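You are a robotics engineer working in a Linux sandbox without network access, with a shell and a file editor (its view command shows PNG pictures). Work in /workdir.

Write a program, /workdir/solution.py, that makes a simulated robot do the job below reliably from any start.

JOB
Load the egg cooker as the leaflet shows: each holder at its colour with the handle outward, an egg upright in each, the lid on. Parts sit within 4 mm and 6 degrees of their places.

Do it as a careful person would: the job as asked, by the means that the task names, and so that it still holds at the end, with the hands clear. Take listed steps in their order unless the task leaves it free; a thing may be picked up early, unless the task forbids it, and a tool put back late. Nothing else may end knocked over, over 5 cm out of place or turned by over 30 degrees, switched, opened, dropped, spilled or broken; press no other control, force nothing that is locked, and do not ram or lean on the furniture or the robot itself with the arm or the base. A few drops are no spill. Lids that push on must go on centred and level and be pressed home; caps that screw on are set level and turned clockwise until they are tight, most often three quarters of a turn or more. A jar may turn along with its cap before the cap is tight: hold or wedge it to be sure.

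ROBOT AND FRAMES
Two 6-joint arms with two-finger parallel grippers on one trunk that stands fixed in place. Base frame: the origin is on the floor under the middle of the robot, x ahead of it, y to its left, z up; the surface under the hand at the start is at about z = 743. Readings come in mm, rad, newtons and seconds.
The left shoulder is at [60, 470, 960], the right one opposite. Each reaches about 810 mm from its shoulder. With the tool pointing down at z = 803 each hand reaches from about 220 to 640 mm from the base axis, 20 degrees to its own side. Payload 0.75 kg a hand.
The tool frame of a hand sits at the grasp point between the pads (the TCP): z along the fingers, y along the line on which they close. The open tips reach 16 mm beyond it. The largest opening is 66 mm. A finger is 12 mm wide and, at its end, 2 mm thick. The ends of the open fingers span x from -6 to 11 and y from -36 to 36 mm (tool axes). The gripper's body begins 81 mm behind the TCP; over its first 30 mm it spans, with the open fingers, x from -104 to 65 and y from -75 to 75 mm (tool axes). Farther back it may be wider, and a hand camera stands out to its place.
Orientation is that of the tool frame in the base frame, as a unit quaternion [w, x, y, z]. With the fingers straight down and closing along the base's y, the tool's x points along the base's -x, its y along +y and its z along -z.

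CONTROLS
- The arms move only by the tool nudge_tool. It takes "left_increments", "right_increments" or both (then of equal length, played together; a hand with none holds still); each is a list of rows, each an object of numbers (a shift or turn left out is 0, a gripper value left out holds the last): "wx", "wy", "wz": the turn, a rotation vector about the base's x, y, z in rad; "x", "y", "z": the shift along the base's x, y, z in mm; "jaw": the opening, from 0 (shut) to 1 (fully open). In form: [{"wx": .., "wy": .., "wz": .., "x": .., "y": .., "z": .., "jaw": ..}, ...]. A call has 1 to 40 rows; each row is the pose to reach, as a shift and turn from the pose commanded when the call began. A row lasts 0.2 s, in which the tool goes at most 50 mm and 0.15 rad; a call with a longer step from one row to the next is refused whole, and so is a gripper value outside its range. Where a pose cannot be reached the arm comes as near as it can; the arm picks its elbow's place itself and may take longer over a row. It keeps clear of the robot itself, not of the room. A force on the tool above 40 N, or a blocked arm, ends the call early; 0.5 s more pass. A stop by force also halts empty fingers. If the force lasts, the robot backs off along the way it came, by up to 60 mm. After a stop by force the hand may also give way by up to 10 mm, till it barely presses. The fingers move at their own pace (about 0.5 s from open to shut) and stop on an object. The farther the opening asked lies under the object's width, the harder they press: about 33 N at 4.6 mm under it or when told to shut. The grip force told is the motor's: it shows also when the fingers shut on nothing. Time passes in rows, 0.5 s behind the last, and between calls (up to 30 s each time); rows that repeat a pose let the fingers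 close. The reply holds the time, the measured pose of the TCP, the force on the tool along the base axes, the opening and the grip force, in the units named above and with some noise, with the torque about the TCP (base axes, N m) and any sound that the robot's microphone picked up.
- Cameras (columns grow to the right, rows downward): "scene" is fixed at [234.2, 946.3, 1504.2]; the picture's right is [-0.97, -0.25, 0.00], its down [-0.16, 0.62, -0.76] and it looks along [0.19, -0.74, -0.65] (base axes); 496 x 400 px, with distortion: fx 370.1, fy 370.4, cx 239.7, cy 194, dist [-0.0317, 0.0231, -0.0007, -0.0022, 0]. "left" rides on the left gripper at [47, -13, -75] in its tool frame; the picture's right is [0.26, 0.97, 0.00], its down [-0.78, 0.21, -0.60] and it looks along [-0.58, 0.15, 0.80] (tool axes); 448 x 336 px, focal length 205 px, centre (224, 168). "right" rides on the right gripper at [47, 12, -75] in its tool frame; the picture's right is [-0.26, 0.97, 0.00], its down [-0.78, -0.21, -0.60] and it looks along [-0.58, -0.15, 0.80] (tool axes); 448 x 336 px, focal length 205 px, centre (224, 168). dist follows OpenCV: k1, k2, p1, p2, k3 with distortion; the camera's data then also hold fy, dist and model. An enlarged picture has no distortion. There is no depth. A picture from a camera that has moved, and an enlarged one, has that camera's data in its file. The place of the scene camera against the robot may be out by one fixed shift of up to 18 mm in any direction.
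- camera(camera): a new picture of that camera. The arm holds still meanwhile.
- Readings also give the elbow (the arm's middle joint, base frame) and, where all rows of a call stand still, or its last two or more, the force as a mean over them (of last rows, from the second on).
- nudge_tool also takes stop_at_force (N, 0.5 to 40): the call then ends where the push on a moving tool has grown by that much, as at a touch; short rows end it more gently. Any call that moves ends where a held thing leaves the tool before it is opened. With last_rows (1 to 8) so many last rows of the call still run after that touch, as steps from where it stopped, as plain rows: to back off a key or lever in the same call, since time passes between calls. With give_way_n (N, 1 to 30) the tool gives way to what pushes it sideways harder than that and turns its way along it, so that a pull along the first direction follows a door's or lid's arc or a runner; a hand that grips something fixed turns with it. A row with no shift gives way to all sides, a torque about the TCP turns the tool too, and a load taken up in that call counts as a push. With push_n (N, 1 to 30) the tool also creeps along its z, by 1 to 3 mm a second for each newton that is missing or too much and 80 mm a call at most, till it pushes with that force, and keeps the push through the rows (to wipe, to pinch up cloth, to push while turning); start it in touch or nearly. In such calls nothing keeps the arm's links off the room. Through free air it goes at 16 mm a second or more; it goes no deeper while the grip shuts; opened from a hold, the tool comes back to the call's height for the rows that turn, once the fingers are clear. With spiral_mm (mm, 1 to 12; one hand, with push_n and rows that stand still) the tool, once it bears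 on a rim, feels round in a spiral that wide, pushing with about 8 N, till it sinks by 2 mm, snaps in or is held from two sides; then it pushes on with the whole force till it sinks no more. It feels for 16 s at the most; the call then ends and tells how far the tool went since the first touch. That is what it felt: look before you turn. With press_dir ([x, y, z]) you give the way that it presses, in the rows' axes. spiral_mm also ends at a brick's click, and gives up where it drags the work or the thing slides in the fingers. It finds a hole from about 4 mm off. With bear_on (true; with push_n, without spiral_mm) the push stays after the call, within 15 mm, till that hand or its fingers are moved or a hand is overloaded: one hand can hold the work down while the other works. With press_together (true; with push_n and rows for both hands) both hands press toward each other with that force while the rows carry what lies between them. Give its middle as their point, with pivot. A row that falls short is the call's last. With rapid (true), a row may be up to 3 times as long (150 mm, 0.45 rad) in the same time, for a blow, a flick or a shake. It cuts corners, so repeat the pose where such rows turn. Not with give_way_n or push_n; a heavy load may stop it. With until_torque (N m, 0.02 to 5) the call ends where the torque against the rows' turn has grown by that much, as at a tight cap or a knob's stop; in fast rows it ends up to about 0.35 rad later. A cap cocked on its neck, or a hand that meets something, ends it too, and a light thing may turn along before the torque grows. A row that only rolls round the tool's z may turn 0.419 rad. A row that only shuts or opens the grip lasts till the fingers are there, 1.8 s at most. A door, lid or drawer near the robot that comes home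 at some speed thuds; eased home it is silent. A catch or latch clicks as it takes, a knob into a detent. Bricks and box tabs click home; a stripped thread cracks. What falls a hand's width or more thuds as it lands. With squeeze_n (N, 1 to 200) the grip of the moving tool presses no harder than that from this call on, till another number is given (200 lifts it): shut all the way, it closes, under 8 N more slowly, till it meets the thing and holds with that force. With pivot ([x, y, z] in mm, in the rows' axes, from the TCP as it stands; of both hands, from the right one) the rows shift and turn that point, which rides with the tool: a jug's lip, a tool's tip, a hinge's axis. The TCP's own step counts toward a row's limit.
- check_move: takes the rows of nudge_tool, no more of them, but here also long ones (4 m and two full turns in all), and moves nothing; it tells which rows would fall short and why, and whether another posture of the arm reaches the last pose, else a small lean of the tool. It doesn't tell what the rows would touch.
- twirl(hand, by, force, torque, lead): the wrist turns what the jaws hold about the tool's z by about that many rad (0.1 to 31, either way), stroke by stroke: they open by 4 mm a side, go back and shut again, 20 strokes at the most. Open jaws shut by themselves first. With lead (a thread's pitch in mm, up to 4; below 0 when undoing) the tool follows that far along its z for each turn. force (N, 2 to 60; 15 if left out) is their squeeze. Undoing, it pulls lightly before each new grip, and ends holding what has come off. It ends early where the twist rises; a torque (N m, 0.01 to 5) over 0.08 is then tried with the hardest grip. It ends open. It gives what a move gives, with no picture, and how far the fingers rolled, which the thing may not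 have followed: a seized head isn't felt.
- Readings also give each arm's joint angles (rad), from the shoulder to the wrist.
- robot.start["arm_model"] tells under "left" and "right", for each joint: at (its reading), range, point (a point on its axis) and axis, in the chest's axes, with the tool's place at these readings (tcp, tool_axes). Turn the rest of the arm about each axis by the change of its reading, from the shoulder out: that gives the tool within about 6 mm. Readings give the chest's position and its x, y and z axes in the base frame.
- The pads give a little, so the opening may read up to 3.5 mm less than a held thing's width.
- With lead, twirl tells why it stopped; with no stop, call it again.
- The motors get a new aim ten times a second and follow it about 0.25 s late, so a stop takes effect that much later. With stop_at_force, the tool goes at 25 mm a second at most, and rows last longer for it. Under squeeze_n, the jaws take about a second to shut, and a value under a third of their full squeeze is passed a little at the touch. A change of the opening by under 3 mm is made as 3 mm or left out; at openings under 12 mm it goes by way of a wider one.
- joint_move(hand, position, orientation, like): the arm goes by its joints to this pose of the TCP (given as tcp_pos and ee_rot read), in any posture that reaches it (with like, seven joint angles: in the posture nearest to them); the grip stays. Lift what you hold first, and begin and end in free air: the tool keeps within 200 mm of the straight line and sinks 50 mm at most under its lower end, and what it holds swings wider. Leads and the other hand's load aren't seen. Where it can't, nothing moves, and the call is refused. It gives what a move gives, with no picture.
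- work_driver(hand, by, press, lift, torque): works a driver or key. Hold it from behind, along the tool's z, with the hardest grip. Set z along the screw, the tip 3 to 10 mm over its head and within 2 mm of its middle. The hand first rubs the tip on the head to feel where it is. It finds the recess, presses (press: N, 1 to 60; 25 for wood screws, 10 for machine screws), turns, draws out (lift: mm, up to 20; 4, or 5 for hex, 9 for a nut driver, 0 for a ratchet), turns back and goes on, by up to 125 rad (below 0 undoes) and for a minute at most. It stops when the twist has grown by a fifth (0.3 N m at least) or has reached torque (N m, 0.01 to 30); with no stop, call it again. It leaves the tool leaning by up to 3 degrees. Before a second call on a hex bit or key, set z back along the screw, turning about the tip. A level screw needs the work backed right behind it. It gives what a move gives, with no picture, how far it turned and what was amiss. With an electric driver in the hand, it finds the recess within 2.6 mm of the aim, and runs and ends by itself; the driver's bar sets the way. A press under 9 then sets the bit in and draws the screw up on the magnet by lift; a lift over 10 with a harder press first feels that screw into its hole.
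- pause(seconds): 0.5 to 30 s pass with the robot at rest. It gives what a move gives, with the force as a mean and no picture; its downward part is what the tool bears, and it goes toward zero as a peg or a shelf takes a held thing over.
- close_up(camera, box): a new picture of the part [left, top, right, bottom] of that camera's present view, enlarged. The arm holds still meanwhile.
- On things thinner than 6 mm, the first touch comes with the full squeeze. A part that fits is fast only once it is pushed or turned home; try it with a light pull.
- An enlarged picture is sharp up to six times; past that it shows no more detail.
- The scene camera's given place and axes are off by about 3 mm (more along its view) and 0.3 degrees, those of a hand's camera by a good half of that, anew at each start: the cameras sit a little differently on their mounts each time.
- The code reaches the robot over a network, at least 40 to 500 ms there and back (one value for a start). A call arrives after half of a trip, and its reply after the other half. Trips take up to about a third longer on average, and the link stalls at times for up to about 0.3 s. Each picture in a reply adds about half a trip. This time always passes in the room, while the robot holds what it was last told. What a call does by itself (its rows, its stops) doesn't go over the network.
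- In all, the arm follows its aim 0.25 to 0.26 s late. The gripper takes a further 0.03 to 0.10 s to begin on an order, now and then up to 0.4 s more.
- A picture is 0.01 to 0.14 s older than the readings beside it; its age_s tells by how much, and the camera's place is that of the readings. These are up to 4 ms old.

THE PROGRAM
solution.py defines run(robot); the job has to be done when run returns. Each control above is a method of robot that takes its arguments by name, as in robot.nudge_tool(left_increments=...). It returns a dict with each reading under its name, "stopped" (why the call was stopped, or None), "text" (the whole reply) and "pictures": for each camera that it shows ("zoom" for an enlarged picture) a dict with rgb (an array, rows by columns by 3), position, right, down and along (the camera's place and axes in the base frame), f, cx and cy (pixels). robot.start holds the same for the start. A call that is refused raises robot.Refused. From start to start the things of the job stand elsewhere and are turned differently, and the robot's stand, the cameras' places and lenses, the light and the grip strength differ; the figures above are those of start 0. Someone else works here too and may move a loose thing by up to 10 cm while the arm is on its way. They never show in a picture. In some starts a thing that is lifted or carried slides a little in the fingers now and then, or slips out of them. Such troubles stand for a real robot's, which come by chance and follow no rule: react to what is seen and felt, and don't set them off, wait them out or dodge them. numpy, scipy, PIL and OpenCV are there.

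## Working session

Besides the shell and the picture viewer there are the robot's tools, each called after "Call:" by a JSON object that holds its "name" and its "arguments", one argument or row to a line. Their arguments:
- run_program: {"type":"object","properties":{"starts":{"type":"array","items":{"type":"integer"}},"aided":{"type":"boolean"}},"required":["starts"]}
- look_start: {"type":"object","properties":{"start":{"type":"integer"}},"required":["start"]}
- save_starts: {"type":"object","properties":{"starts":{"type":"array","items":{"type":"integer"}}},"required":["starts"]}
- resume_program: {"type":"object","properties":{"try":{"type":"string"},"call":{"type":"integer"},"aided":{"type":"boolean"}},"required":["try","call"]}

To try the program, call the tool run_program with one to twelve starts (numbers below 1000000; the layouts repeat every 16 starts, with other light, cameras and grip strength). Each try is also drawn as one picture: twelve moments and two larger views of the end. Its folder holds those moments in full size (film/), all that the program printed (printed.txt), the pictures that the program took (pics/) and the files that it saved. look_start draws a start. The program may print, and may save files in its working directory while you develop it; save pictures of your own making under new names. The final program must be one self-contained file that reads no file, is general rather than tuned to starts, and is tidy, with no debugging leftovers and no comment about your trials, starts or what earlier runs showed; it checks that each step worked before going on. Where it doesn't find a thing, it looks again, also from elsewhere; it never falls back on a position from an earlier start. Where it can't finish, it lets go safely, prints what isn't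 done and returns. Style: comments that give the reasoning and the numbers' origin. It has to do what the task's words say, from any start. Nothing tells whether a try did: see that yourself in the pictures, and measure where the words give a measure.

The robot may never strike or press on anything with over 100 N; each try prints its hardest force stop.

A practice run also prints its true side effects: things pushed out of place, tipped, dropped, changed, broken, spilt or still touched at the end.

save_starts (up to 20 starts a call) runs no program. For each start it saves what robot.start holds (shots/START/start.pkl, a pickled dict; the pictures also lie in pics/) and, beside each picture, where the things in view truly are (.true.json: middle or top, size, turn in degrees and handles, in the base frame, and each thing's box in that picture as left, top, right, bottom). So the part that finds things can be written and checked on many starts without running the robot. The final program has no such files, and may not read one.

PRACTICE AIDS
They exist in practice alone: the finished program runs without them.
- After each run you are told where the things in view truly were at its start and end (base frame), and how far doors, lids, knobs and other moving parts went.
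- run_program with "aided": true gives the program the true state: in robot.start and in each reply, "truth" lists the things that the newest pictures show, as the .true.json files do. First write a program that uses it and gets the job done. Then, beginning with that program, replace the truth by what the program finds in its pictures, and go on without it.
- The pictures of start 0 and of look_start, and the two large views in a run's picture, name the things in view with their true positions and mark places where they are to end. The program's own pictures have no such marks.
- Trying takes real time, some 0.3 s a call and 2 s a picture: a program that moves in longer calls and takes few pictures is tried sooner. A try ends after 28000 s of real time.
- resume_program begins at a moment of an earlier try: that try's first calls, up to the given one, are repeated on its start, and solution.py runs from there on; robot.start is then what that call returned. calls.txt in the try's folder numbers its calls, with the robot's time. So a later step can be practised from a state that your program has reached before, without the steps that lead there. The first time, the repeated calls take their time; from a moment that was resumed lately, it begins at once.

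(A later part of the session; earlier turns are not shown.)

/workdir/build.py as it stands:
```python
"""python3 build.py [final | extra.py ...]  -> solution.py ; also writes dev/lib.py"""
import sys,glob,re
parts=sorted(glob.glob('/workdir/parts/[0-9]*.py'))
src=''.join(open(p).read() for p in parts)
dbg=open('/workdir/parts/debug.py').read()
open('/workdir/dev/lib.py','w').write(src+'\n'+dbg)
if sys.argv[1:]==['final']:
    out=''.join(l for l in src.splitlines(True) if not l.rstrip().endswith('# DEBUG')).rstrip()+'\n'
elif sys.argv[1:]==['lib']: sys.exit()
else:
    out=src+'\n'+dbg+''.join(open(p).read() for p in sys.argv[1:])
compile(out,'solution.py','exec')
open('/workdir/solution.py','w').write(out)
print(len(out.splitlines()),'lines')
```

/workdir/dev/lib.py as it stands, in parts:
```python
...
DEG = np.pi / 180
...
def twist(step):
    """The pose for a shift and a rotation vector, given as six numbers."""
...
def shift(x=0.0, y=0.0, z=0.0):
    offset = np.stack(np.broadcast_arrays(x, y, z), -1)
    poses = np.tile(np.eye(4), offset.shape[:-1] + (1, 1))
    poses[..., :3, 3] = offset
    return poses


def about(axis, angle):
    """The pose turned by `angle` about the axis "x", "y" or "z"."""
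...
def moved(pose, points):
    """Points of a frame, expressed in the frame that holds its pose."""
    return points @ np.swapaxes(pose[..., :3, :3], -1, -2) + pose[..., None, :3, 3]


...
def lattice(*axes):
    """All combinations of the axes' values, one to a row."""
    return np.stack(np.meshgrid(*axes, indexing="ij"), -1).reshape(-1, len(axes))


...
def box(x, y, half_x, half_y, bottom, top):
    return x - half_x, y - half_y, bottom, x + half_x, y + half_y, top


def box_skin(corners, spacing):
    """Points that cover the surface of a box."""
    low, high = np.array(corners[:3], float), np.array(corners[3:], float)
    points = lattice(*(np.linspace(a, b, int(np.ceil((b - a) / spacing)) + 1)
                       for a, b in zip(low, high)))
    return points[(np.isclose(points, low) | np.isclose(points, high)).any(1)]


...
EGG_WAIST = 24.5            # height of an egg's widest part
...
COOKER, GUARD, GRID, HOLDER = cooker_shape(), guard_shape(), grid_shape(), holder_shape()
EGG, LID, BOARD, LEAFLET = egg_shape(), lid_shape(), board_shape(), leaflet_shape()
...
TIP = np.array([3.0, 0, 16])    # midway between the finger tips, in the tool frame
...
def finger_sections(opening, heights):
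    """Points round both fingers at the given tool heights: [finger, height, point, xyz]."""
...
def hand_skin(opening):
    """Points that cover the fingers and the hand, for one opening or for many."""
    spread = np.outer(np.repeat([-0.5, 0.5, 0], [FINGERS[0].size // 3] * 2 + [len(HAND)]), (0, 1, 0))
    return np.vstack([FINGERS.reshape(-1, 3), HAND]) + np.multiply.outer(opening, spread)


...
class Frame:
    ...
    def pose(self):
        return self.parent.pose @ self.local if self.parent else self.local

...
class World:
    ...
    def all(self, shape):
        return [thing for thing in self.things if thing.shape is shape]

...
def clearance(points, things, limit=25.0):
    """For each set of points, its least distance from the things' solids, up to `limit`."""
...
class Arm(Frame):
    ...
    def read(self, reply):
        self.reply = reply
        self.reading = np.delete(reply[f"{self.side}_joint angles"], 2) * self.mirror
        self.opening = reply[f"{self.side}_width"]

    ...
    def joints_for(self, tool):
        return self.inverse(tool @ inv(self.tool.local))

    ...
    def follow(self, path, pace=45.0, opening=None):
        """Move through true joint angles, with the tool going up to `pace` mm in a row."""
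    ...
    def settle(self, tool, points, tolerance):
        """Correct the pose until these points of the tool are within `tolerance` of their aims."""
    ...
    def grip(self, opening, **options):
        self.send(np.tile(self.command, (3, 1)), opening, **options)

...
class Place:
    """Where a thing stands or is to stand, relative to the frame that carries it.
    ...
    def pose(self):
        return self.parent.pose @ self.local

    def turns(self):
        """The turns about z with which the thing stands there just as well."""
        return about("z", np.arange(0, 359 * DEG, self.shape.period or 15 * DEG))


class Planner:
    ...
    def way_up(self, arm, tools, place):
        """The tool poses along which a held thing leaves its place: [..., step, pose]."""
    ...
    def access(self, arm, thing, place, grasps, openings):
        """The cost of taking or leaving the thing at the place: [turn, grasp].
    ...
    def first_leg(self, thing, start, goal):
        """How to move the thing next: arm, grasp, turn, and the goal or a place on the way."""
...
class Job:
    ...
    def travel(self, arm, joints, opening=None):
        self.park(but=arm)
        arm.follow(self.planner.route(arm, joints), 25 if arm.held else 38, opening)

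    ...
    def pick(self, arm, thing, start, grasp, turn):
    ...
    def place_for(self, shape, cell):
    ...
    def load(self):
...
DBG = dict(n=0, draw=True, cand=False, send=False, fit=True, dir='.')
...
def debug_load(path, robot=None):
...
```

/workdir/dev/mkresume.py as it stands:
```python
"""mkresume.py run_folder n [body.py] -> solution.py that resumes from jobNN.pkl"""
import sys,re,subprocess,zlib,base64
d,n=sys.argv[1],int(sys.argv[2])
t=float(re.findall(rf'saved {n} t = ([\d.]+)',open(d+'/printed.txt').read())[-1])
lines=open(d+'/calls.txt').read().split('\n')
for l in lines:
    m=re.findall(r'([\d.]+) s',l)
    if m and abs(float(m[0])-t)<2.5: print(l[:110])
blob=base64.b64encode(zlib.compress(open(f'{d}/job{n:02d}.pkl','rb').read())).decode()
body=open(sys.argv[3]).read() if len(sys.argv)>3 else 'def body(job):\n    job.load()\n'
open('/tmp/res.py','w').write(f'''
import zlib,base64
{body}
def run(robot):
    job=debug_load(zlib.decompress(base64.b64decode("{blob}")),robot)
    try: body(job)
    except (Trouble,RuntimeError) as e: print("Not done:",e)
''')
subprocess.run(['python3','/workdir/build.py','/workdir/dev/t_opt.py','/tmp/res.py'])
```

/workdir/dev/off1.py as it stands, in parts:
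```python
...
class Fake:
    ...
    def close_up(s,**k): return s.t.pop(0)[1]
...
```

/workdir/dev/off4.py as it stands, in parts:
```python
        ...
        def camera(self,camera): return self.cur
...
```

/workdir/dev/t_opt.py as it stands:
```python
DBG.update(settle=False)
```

Call:
{"name": "resume_program", "arguments": {
  "try": "016_start1",
  "call": 412,
  "aided": true
}}

```text
start 1: the program ran to its end; ended at 767 s after 47 calls; force stops 0; side effects: none; picture: runs/017_start1/film.png
truly, at the start (base frame, mm): element guard middle [301.0, 368.0, 748.0], turned 134.0 degrees; holder grid middle [568.0, 422.0, 757.0], turned 104.0 degrees; red egg holder middle [676.0, -178.0, 788.0], turned 98.0 degrees; brown egg middle [593.0, -279.0, 765.0], turned -79.0 degrees; yellow egg holder middle [412.0, -63.0, 788.0], turned 84.0 degrees; brown egg middle [605.0, -344.0, 765.0], turned -79.0 degrees; green egg holder middle [527.0, -121.0, 788.0], turned 105.0 degrees; brown egg middle [657.0, -266.0, 765.0], turned -79.0 degrees; blue egg holder middle [461.0, -259.0, 788.0], turned -79.0 degrees; brown egg middle [599.0, -434.0, 759.0], turned -138.0 degrees; white egg holder middle [600.0, -62.0, 788.0], turned -101.0 degrees; brown egg middle [722.0, -253.0, 765.0], turned -79.0 degrees; black egg holder middle [327.0, -150.0, 788.0], turned 52.0 degrees; brown egg middle [735.0, -318.0, 765.0], turned -79.0 degrees; cooker lid middle [314.0, 619.0, 747.0], turned -9.0 degrees
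truly, at the end (base frame, mm): element guard middle [483.0, 123.0, 778.0], turned -77.0 degrees; holder grid middle [483.0, 122.0, 799.0], turned -77.0 degrees; red egg holder middle [426.0, 181.0, 830.0], turned 103.0 degrees; brown egg middle [590.0, -279.0, 765.0], turned -79.0 degrees; yellow egg holder middle [441.0, 112.0, 830.0], turned 103.0 degrees; brown egg middle [602.0, -343.0, 765.0], turned -79.0 degrees; green egg holder middle [456.0, 45.0, 830.0], turned 103.0 degrees; brown egg middle [655.0, -266.0, 765.0], turned -79.0 degrees; blue egg holder middle [511.0, 201.0, 830.0], turned -77.0 degrees; brown egg middle [599.0, -434.0, 759.0], turned -138.0 degrees; white egg holder middle [526.0, 133.0, 830.0], turned -77.0 degrees; brown egg middle [720.0, -254.0, 765.0], turned -79.0 degrees; black egg holder middle [542.0, 64.0, 830.0], turned -77.0 degrees; brown egg middle [359.0, -7.0, 752.0], turned -112.0 degrees; cooker lid middle [314.0, 619.0, 747.0], turned -9.0 degrees
[2s] plan egg take [inf 1.2] leave [0.5 inf] direct [inf inf] -> right 4.6 [320.   0. 731.] tilt 32 w 43.0
[2s] at grasp [-0.6  0.6 -1.1  0.1  0.3  0.2]
[2s] closed 41.5 10.0
[2s] in hand 41.5 [-2.6  0.4 -1.5 -0.4 -0.6 -0.2]
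held ([729.0, -320.0, 935.0], 1)
0 1 hover ([321.0, 1.0, 766.0], 1) down ([320.0, 2.0, 760.0], 1) open ([320.0, 2.0, 759.0], 1) ([320.0, 2.0, 759.0], 1) moved [ 0.3 -2.  -1.8] [-0.5, -2.6, 1.1]
0 3 hover ([319.0, 0.0, 763.0], 1) down ([320.0, 3.0, 759.0], 1) open ([320.0, 3.0, 759.0], 1) ([320.0, 3.0, 759.0], 1) moved [ 0.2  1.1 -2.4] [-1.6, -5.3, 4.4]
0 6 hover ([331.0, 1.0, 764.0], 26) down ([332.0, 3.0, 758.0], 30) open ([345.0, -3.0, 754.0], 62) ([362.0, -8.0, 753.0], 108) moved [-1.9 -1.1 -6. ] [-1.7, -6.0, 7.2]
```

```bash
cd /workdir && cat > /tmp/body.py <<'E'
def body(job):
    DBG.update(fit=False, draw=False)
    w=job.world; pl=job.planner
    def tr(arm,egg):
        c=moved(egg.pose,EGG.corners).mean(0)
        t=[x for x in arm.robot.camera(camera=arm.side).get('truth') if x['name']=='brown egg']
        x=min(t,key=lambda x:norm(np.array(x['centre'])-c))
        return [int(v) for v in x['centre']],x['tilt']
    egg=min(w.all(EGG),key=lambda e:e.pose[1,3])
    goal=job.place_for(EGG,(0,1))
    start=Place(EGG,w.table,inv(w.table.pose)@egg.pose)
    arm,g,turn,target=pl.first_leg(egg,start,goal)
    job.pick(arm,egg,start,g,turn); print('held',tr(arm,egg))
    p=arm.robot.close_up(camera='scene',box=[0,0,496,400])
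    costs=pl.access(arm,egg,target,inv(egg.local)[None],60.)[:,0]
    turn=target.turns()[costs.argmin()]
    tool=lambda r:shift(z=r)@target.pose@turn@inv(egg.local)
    job.travel(arm,arm.joints_for(pl.way_up(arm,tool(0),target)[-1]))
    arm.follow(arm.joints_for(pl.way_up(arm,tool(0),target)[:0:-1]),12)
    for tilt,depth in [(0,1),(2,1),(-2,1),(3,1),(-3,1),(4,1),(-4,1),(5,1),(-5,1),(6,1),(7,1),(-7,1),(9,1),(-9,1),(12,1),(15,1)]:
        ax=arm.tool.pose[:3,1]
        P=target.pose
        R=shift(*P[:3,3])@twist(np.r_[0,0,0,ax*tilt*DEG])@shift(*-P[:3,3])
        arm.follow(arm.joints_for(shift(z=6)@R@tool(0))[None],5)
        arm.settle(shift(z=6)@R@tool(0),moved(egg.local,EGG.corners[::2]),1.2)
        a=tr(arm,egg)
        arm.follow(arm.joints_for(shift(z=-depth)@R@tool(0))[None],3)
        b=tr(arm,egg);p0=arm.tool.pose[:3,3]; f=arm.reply['right_wrist_force']
        arm.grip(66)
        c=tr(arm,egg);p1=arm.tool.pose[:3,3]
        arm.robot.pause(seconds=3)
        d=tr(arm,egg)
        print(tilt,depth,'hover',a,'down',b,'open',c,d,'moved',p1-p0,f)
        if d[1]>20: break
        arm.settle(tool(0),TIP[None],0.8)
        arm.grip(0,squeeze_n=12)
E
python3 dev/mkresume.py runs/016_start1 8 /tmp/body.py >/dev/null
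```

```text
(no output)
```

Call:
{"name": "resume_program", "arguments": {
  "try": "016_start1",
  "call": 412,
  "aided": true
}}

```text
start 1: the program ran to its end; ended at 762 s after 40 calls; force stops 0; side effects: none; picture: runs/018_start1/film.png
truly, at the start (base frame, mm): element guard middle [301.0, 368.0, 748.0], turned 134.0 degrees; holder grid middle [568.0, 422.0, 757.0], turned 104.0 degrees; red egg holder middle [676.0, -178.0, 788.0], turned 98.0 degrees; brown egg middle [593.0, -279.0, 765.0], turned -79.0 degrees; yellow egg holder middle [412.0, -63.0, 788.0], turned 84.0 degrees; brown egg middle [605.0, -344.0, 765.0], turned -79.0 degrees; green egg holder middle [527.0, -121.0, 788.0], turned 105.0 degrees; brown egg middle [657.0, -266.0, 765.0], turned -79.0 degrees; blue egg holder middle [461.0, -259.0, 788.0], turned -79.0 degrees; brown egg middle [599.0, -434.0, 759.0], turned -138.0 degrees; white egg holder middle [600.0, -62.0, 788.0], turned -101.0 degrees; brown egg middle [722.0, -253.0, 765.0], turned -79.0 degrees; black egg holder middle [327.0, -150.0, 788.0], turned 52.0 degrees; brown egg middle [735.0, -318.0, 765.0], turned -79.0 degrees; cooker lid middle [314.0, 619.0, 747.0], turned -9.0 degrees
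truly, at the end (base frame, mm): element guard middle [483.0, 123.0, 778.0], turned -77.0 degrees; holder grid middle [483.0, 122.0, 799.0], turned -77.0 degrees; red egg holder middle [426.0, 181.0, 830.0], turned 103.0 degrees; brown egg middle [593.0, -279.0, 765.0], turned -79.0 degrees; yellow egg holder middle [441.0, 112.0, 830.0], turned 103.0 degrees; brown egg middle [605.0, -344.0, 765.0], turned -79.0 degrees; green egg holder middle [456.0, 45.0, 830.0], turned 103.0 degrees; brown egg middle [657.0, -266.0, 765.0], turned -79.0 degrees; blue egg holder middle [511.0, 201.0, 830.0], turned -77.0 degrees; brown egg middle [379.0, 35.0, 752.0], turned 12.0 degrees; white egg holder middle [526.0, 133.0, 830.0], turned -77.0 degrees; brown egg middle [722.0, -253.0, 765.0], turned -79.0 degrees; black egg holder middle [542.0, 64.0, 830.0], turned -77.0 degrees; brown egg middle [735.0, -318.0, 765.0], turned -79.0 degrees; cooker lid middle [314.0, 619.0, 747.0], turned -9.0 degrees
[2s] plan egg take [inf  0.] leave [0.5 inf] direct [inf inf] -> right 3.0 [320.   0. 731.] tilt 0 w 43.0
[2s] at grasp [-0.4  0.3 -0.1  0.1 -0.1 -0.3]
[2s] closed 41.8 9.9
[2s] in hand 41.8 [-1.7  0.1 -0.3  0.1 -0.   0.1]
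held ([598, -435, 936], 1)
0 1 hover ([320, 1, 766], 0) down ([320, 1, 760], 0) open ([320, 1, 759], 0) ([320, 1, 759], 0) moved [-1.3 -2.4 -3.8] [0.4, -0.2, 1.0]
2 1 hover ([318, 0, 761], 5) down ([317, 0, 759], 5) open ([387, 37, 752], 94) ([379, 35, 752], 95) moved [ 0.4  0.8 -0.3] [-0.5, -2.0, 5.3]
```

```bash
cd /workdir/dev && export OMP_NUM_THREADS=1 && python3 ../build.py lib && cat > off6.py <<'E'
from lib import *
from scipy.spatial import cKDTree
job=debug_load('../runs/016_start1/job08.pkl');pl=job.planner;w=job.world
def G(az,lean,roll,beyond=4):
    return shift(z=EGG_WAIST)@about('z',az*DEG)@about('x',roll*DEG)@about('y',np.pi+lean*DEG)@shift(z=beyond)@shift(*-TIP)
rows=lattice(np.arange(0,360,10),np.arange(-48,49,4),np.arange(-32,33,4))
for cell in [(70,1),(0,1)]:
  for beyond in (4,0):
    P=job.loaded[HOLDER,cell].pose@shift(z=5.5)
    T=P@G(*rows.T,beyond)
    room=np.minimum(clearance(moved(T,hand_skin(48.)),w.things),clearance(moved(T@shift(z=-25),hand_skin(48.)),w.things))
    print(cell,beyond)
    for mr in (0,8,16,24,32):
        k=np.abs(rows[:,2])<=mr;i=np.argmax(np.where(k,room,-99));print('  roll<=',mr,rows[i],round(room[i],1),(room[k]>2).sum())
# hand-over
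dense=np.vstack([finger_sections(0,np.arange(16,-73,-3.)).reshape(-1,3)])
def skin(o):
    f=finger_sections(o,np.arange(16,-73,-3.)).reshape(-1,3)
    h=np.vstack([box_skin(b,6) for b in [box(0,0,19,77,-100,-73),box(0,0,34,45,-104,-95),box(52,0,13,26,-96,-74),box(-88,0,27,27,-138,-93),box(-14,0,28,20,-135,-88),box(0,0,30,30,-225,-135)]])
    return np.vstack([f,h])
for gl in (-60,-48,48,60):
    tree=cKDTree(moved(G(0,gl,0),np.vstack([skin(42),skin(52)])))
    r2=lattice(np.arange(0,360,10),np.arange(-32,33,8),np.arange(-24,25,8))
    d=np.array([tree.query(moved(G(*r),hand_skin(54.)),distance_upper_bound=15)[0].min() for r in r2])
    o=np.argsort(-d)[:5];print(gl,'table clear',moved(G(0,gl,0),hand_skin(60.))[:,2].min().round(),[(r2[i].tolist(),d[i].round(1)) for i in o])
E
python3 off6.py; cd ..; python3 - <<'E'
import json
print({tuple(x['size']) for s in range(16) for x in json.load(open(f'/workdir/shots/{s}/pics/000_scene.true.json'))['things'] if x['name'] in('brown egg','egg board')})
E
```

```text
(70, 1) 4
  roll<= 0 [ 50 -28   0] 0.1 0
  roll<= 8 [ 50 -28   0] 0.1 0
  roll<= 16 [ 50 -28   0] 0.1 0
  roll<= 24 [270   4  20] 0.6 0
  roll<= 32 [270   4  20] 0.6 0
(70, 1) 0
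  roll<= 0 [ 50 -28   0] 1.3 0
  roll<= 8 [ 60 -28  -8] 2.6 1
  roll<= 16 [ 60 -28  -8] 2.6 1
  roll<= 24 [ 60 -28  -8] 2.6 1
  roll<= 32 [ 60 -28  -8] 2.6 1
(0, 1) 4
  roll<= 0 [90 -4  0] 4.5 26
  roll<= 8 [90 -4  0] 4.5 71
  roll<= 16 [90 -4  0] 4.5 71
  roll<= 24 [90 -4  0] 4.5 71
  roll<= 32 [90 -4  0] 4.5 71
(0, 1) 0
  roll<= 0 [90 -4  0] 8.4 59
  roll<= 8 [90 -4  0] 8.4 209
  roll<= 16 [90 -4  0] 8.4 233
  roll<= 24 [90 -4  0] 8.4 233
  roll<= 32 [90 -4  0] 8.4 233
-60 table clear 14.0 [([100, 0, 24], np.float64(8.4)), ([260, 0, -24], np.float64(8.4)), ([280, -8, -24], np.float64(8.1)), ([80, -8, 24], np.float64(8.1)), ([90, -8, 24], np.float64(7.5))]
-48 table clear 17.0 [([70, 8, 24], np.float64(2.6)), ([290, 8, -24], np.float64(2.6)), ([70, 0, 24], np.float64(2.6)), ([290, 0, -24], np.float64(2.6)), ([260, -8, -16], np.float64(2.6))]
48 table clear 7.0 [([290, 0, 24], np.float64(2.7)), ([70, 0, -24], np.float64(2.7)), ([280, 32, 24], np.float64(2.4)), ([80, 32, -24], np.float64(2.4)), ([280, -16, 24], np.float64(2.3))]
60 table clear -25.0 [([270, -8, 24], np.float64(10.4)), ([90, -8, -24], np.float64(10.4)), ([280, 0, 24], np.float64(9.9)), ([80, 0, -24], np.float64(9.9)), ([90, 0, -24], np.float64(9.8))]
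{(132.0, 200.0, 20.0), (43.0, 43.0, 57.0)}
```

```bash
cd /workdir && cat > /tmp/body.py <<'E'
def body(job):
    DBG.update(fit=False, draw=False)
    w=job.world; pl=job.planner; arm=job.arms[1]; robot=arm.robot
    T=shift(320,0,800)@about('z',0.8)@about('y',np.pi)
    job.travel(arm,arm.joints_for(shift(z=60)@T))
    def pos(r): return np.array(r['right_tcp_pos'])
    rng=np.random.default_rng(0)
    for mode in ['pause','zero','jaw','pause','zero','jaw']:
        arm.follow(arm.joints_for(shift(z=8)@T)[None],10)
        arm.follow(arm.joints_for(T)[None],3)
        e=arm.tool.pose[:3,3]-T[:3,3];p=pos(arm.reply);out=[]
        for k in range(4):
            r=robot.pause(seconds=1) if mode=='pause' else robot.nudge_tool(right_increments=[{}]*3) if mode=='zero' else robot.nudge_tool(right_increments=[{'jaw':[.5,1][k%2]}])
            out.append(pos(r)-p);arm.read(r)
        print(mode,e,*out)
    DBG['settle']=False
    for k in range(6):
        arm.follow(arm.joints_for(shift(z=20)@T)[None],10)
        arm.follow(arm.joints_for(T)[None],8)
        out=[arm.tool.pose[:3,3]-T[:3,3]]
        for i in range(6):
            arm.follow([arm.joints_for(T)],10);out.append(arm.tool.pose[:3,3]-T[:3,3])
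        print(*out)
E
python3 dev/mkresume.py runs/016_start1 8 /tmp/body.py >/dev/null
```

```text
(no output)
```

Call:
{"name": "resume_program", "arguments": {
  "try": "016_start1",
  "call": 412,
  "aided": true
}}

```text
start 1: the program ran to its end; ended at 803 s after 87 calls; force stops 0; side effects: none; picture: runs/019_start1/film.png
truly, at the start (base frame, mm): element guard middle [301.0, 368.0, 748.0], turned 134.0 degrees; holder grid middle [568.0, 422.0, 757.0], turned 104.0 degrees; red egg holder middle [676.0, -178.0, 788.0], turned 98.0 degrees; brown egg middle [593.0, -279.0, 765.0], turned -79.0 degrees; yellow egg holder middle [412.0, -63.0, 788.0], turned 84.0 degrees; brown egg middle [605.0, -344.0, 765.0], turned -79.0 degrees; green egg holder middle [527.0, -121.0, 788.0], turned 105.0 degrees; brown egg middle [657.0, -266.0, 765.0], turned -79.0 degrees; blue egg holder middle [461.0, -259.0, 788.0], turned -79.0 degrees; brown egg middle [599.0, -434.0, 759.0], turned -138.0 degrees; white egg holder middle [600.0, -62.0, 788.0], turned -101.0 degrees; brown egg middle [722.0, -253.0, 765.0], turned -79.0 degrees; black egg holder middle [327.0, -150.0, 788.0], turned 52.0 degrees; brown egg middle [735.0, -318.0, 765.0], turned -79.0 degrees; cooker lid middle [314.0, 619.0, 747.0], turned -9.0 degrees
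truly, at the end (base frame, mm): element guard middle [483.0, 123.0, 778.0], turned -77.0 degrees; holder grid middle [483.0, 122.0, 799.0], turned -77.0 degrees; red egg holder middle [426.0, 181.0, 830.0], turned 103.0 degrees; brown egg middle [593.0, -279.0, 765.0], turned -79.0 degrees; yellow egg holder middle [441.0, 112.0, 830.0], turned 103.0 degrees; brown egg middle [605.0, -344.0, 765.0], turned -79.0 degrees; green egg holder middle [456.0, 45.0, 830.0], turned 103.0 degrees; brown egg middle [657.0, -266.0, 765.0], turned -79.0 degrees; blue egg holder middle [511.0, 201.0, 830.0], turned -77.0 degrees; brown egg middle [599.0, -434.0, 759.0], turned -138.0 degrees; white egg holder middle [526.0, 133.0, 830.0], turned -77.0 degrees; brown egg middle [722.0, -253.0, 765.0], turned -79.0 degrees; black egg holder middle [542.0, 64.0, 830.0], turned -77.0 degrees; brown egg middle [735.0, -318.0, 765.0], turned -79.0 degrees; cooker lid middle [314.0, 619.0, 747.0], turned -9.0 degrees
pause [-0.9 -0.3  0.1] [0. 0. 0.] [0. 0. 0.] [0. 0. 0.] [0. 0. 0.]
zero [ 0.1 -0.4  0.9] [0. 0. 0.] [0. 0. 0.] [0. 0. 0.] [0. 0. 0.]
jaw [0.2 0.5 2. ] [-0.1 -0.1 -0.4] [-0.2 -0.3 -0.9] [-0.4 -0.2 -0.9] [-0.5 -0.1 -0.9]
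pause [ 0.7 -0.7  2.2] [ 0.1  0.2 -0.3] [ 0.1  0.2 -0.3] [ 0.1  0.2 -0.3] [ 0.1  0.2 -0.3]
zero [ 0.1 -1.8 -0.2] [0. 0. 0.] [0. 0. 0.] [0. 0. 0.] [0. 0. 0.]
jaw [-0.9 -1.4  0. ] [ 0.2 -1.3 -1.6] [-0.1 -1.5 -2. ] [-0.2 -1.5 -2. ] [-0.5 -1.3 -1.8]
[0.5 0.3 0.9] [-0.1 -0.   0.4] [ 0.8 -0.6  0.4] [ 0.9 -0.4  0.4] [ 0.6 -0.2  0.4] [ 0.6 -0.2  0.4] [ 0.6 -0.2  0.4]
[-0.1  0.1  0.1] [-0.8  0.2 -0.7] [-0.5 -0.1  0.1] [ 0.  -0.5  0.4] [ 0.2 -0.1  0.4] [0.6 0.6 0.4] [-0.1  0.1  0.4]
[-0.4 -2.  -0.5] [-0.   0.2 -0.7] [-0.6 -0.2 -0.5] [ 0.8 -0.7  0.6] [0.7 0.7 2. ] [0.6 0.6 0.4] [-0.9 -0.  -0.5]
[ 0.5 -0.4  1.4] [-0.1 -0.  -0.5] [ 0.7 -0.1  1.5] [ 0.2 -0.9 -1. ] [-0.5 -0.4  0.4] [-0.  -0.6 -0.2] [ 1.  -0.2  1.5]
[-0.1 -1.5 -1.5] [0.5 1.8 1.2] [-1.   1.   1.2] [-0.5  1.6  0.7] [-0.7 -0.3  0.4] [-0.   0.1  0.4] [-0.   0.1  0.4]
[ 0.3 -0.7  0.4] [-0.3 -0.4  0.4] [-0.3 -0.4  0.4] [-0.3 -0.4  0.4] [-0.3 -0.4  0.4] [-0.3 -0.4  0.4] [-0.3 -0.4  0.4]
```

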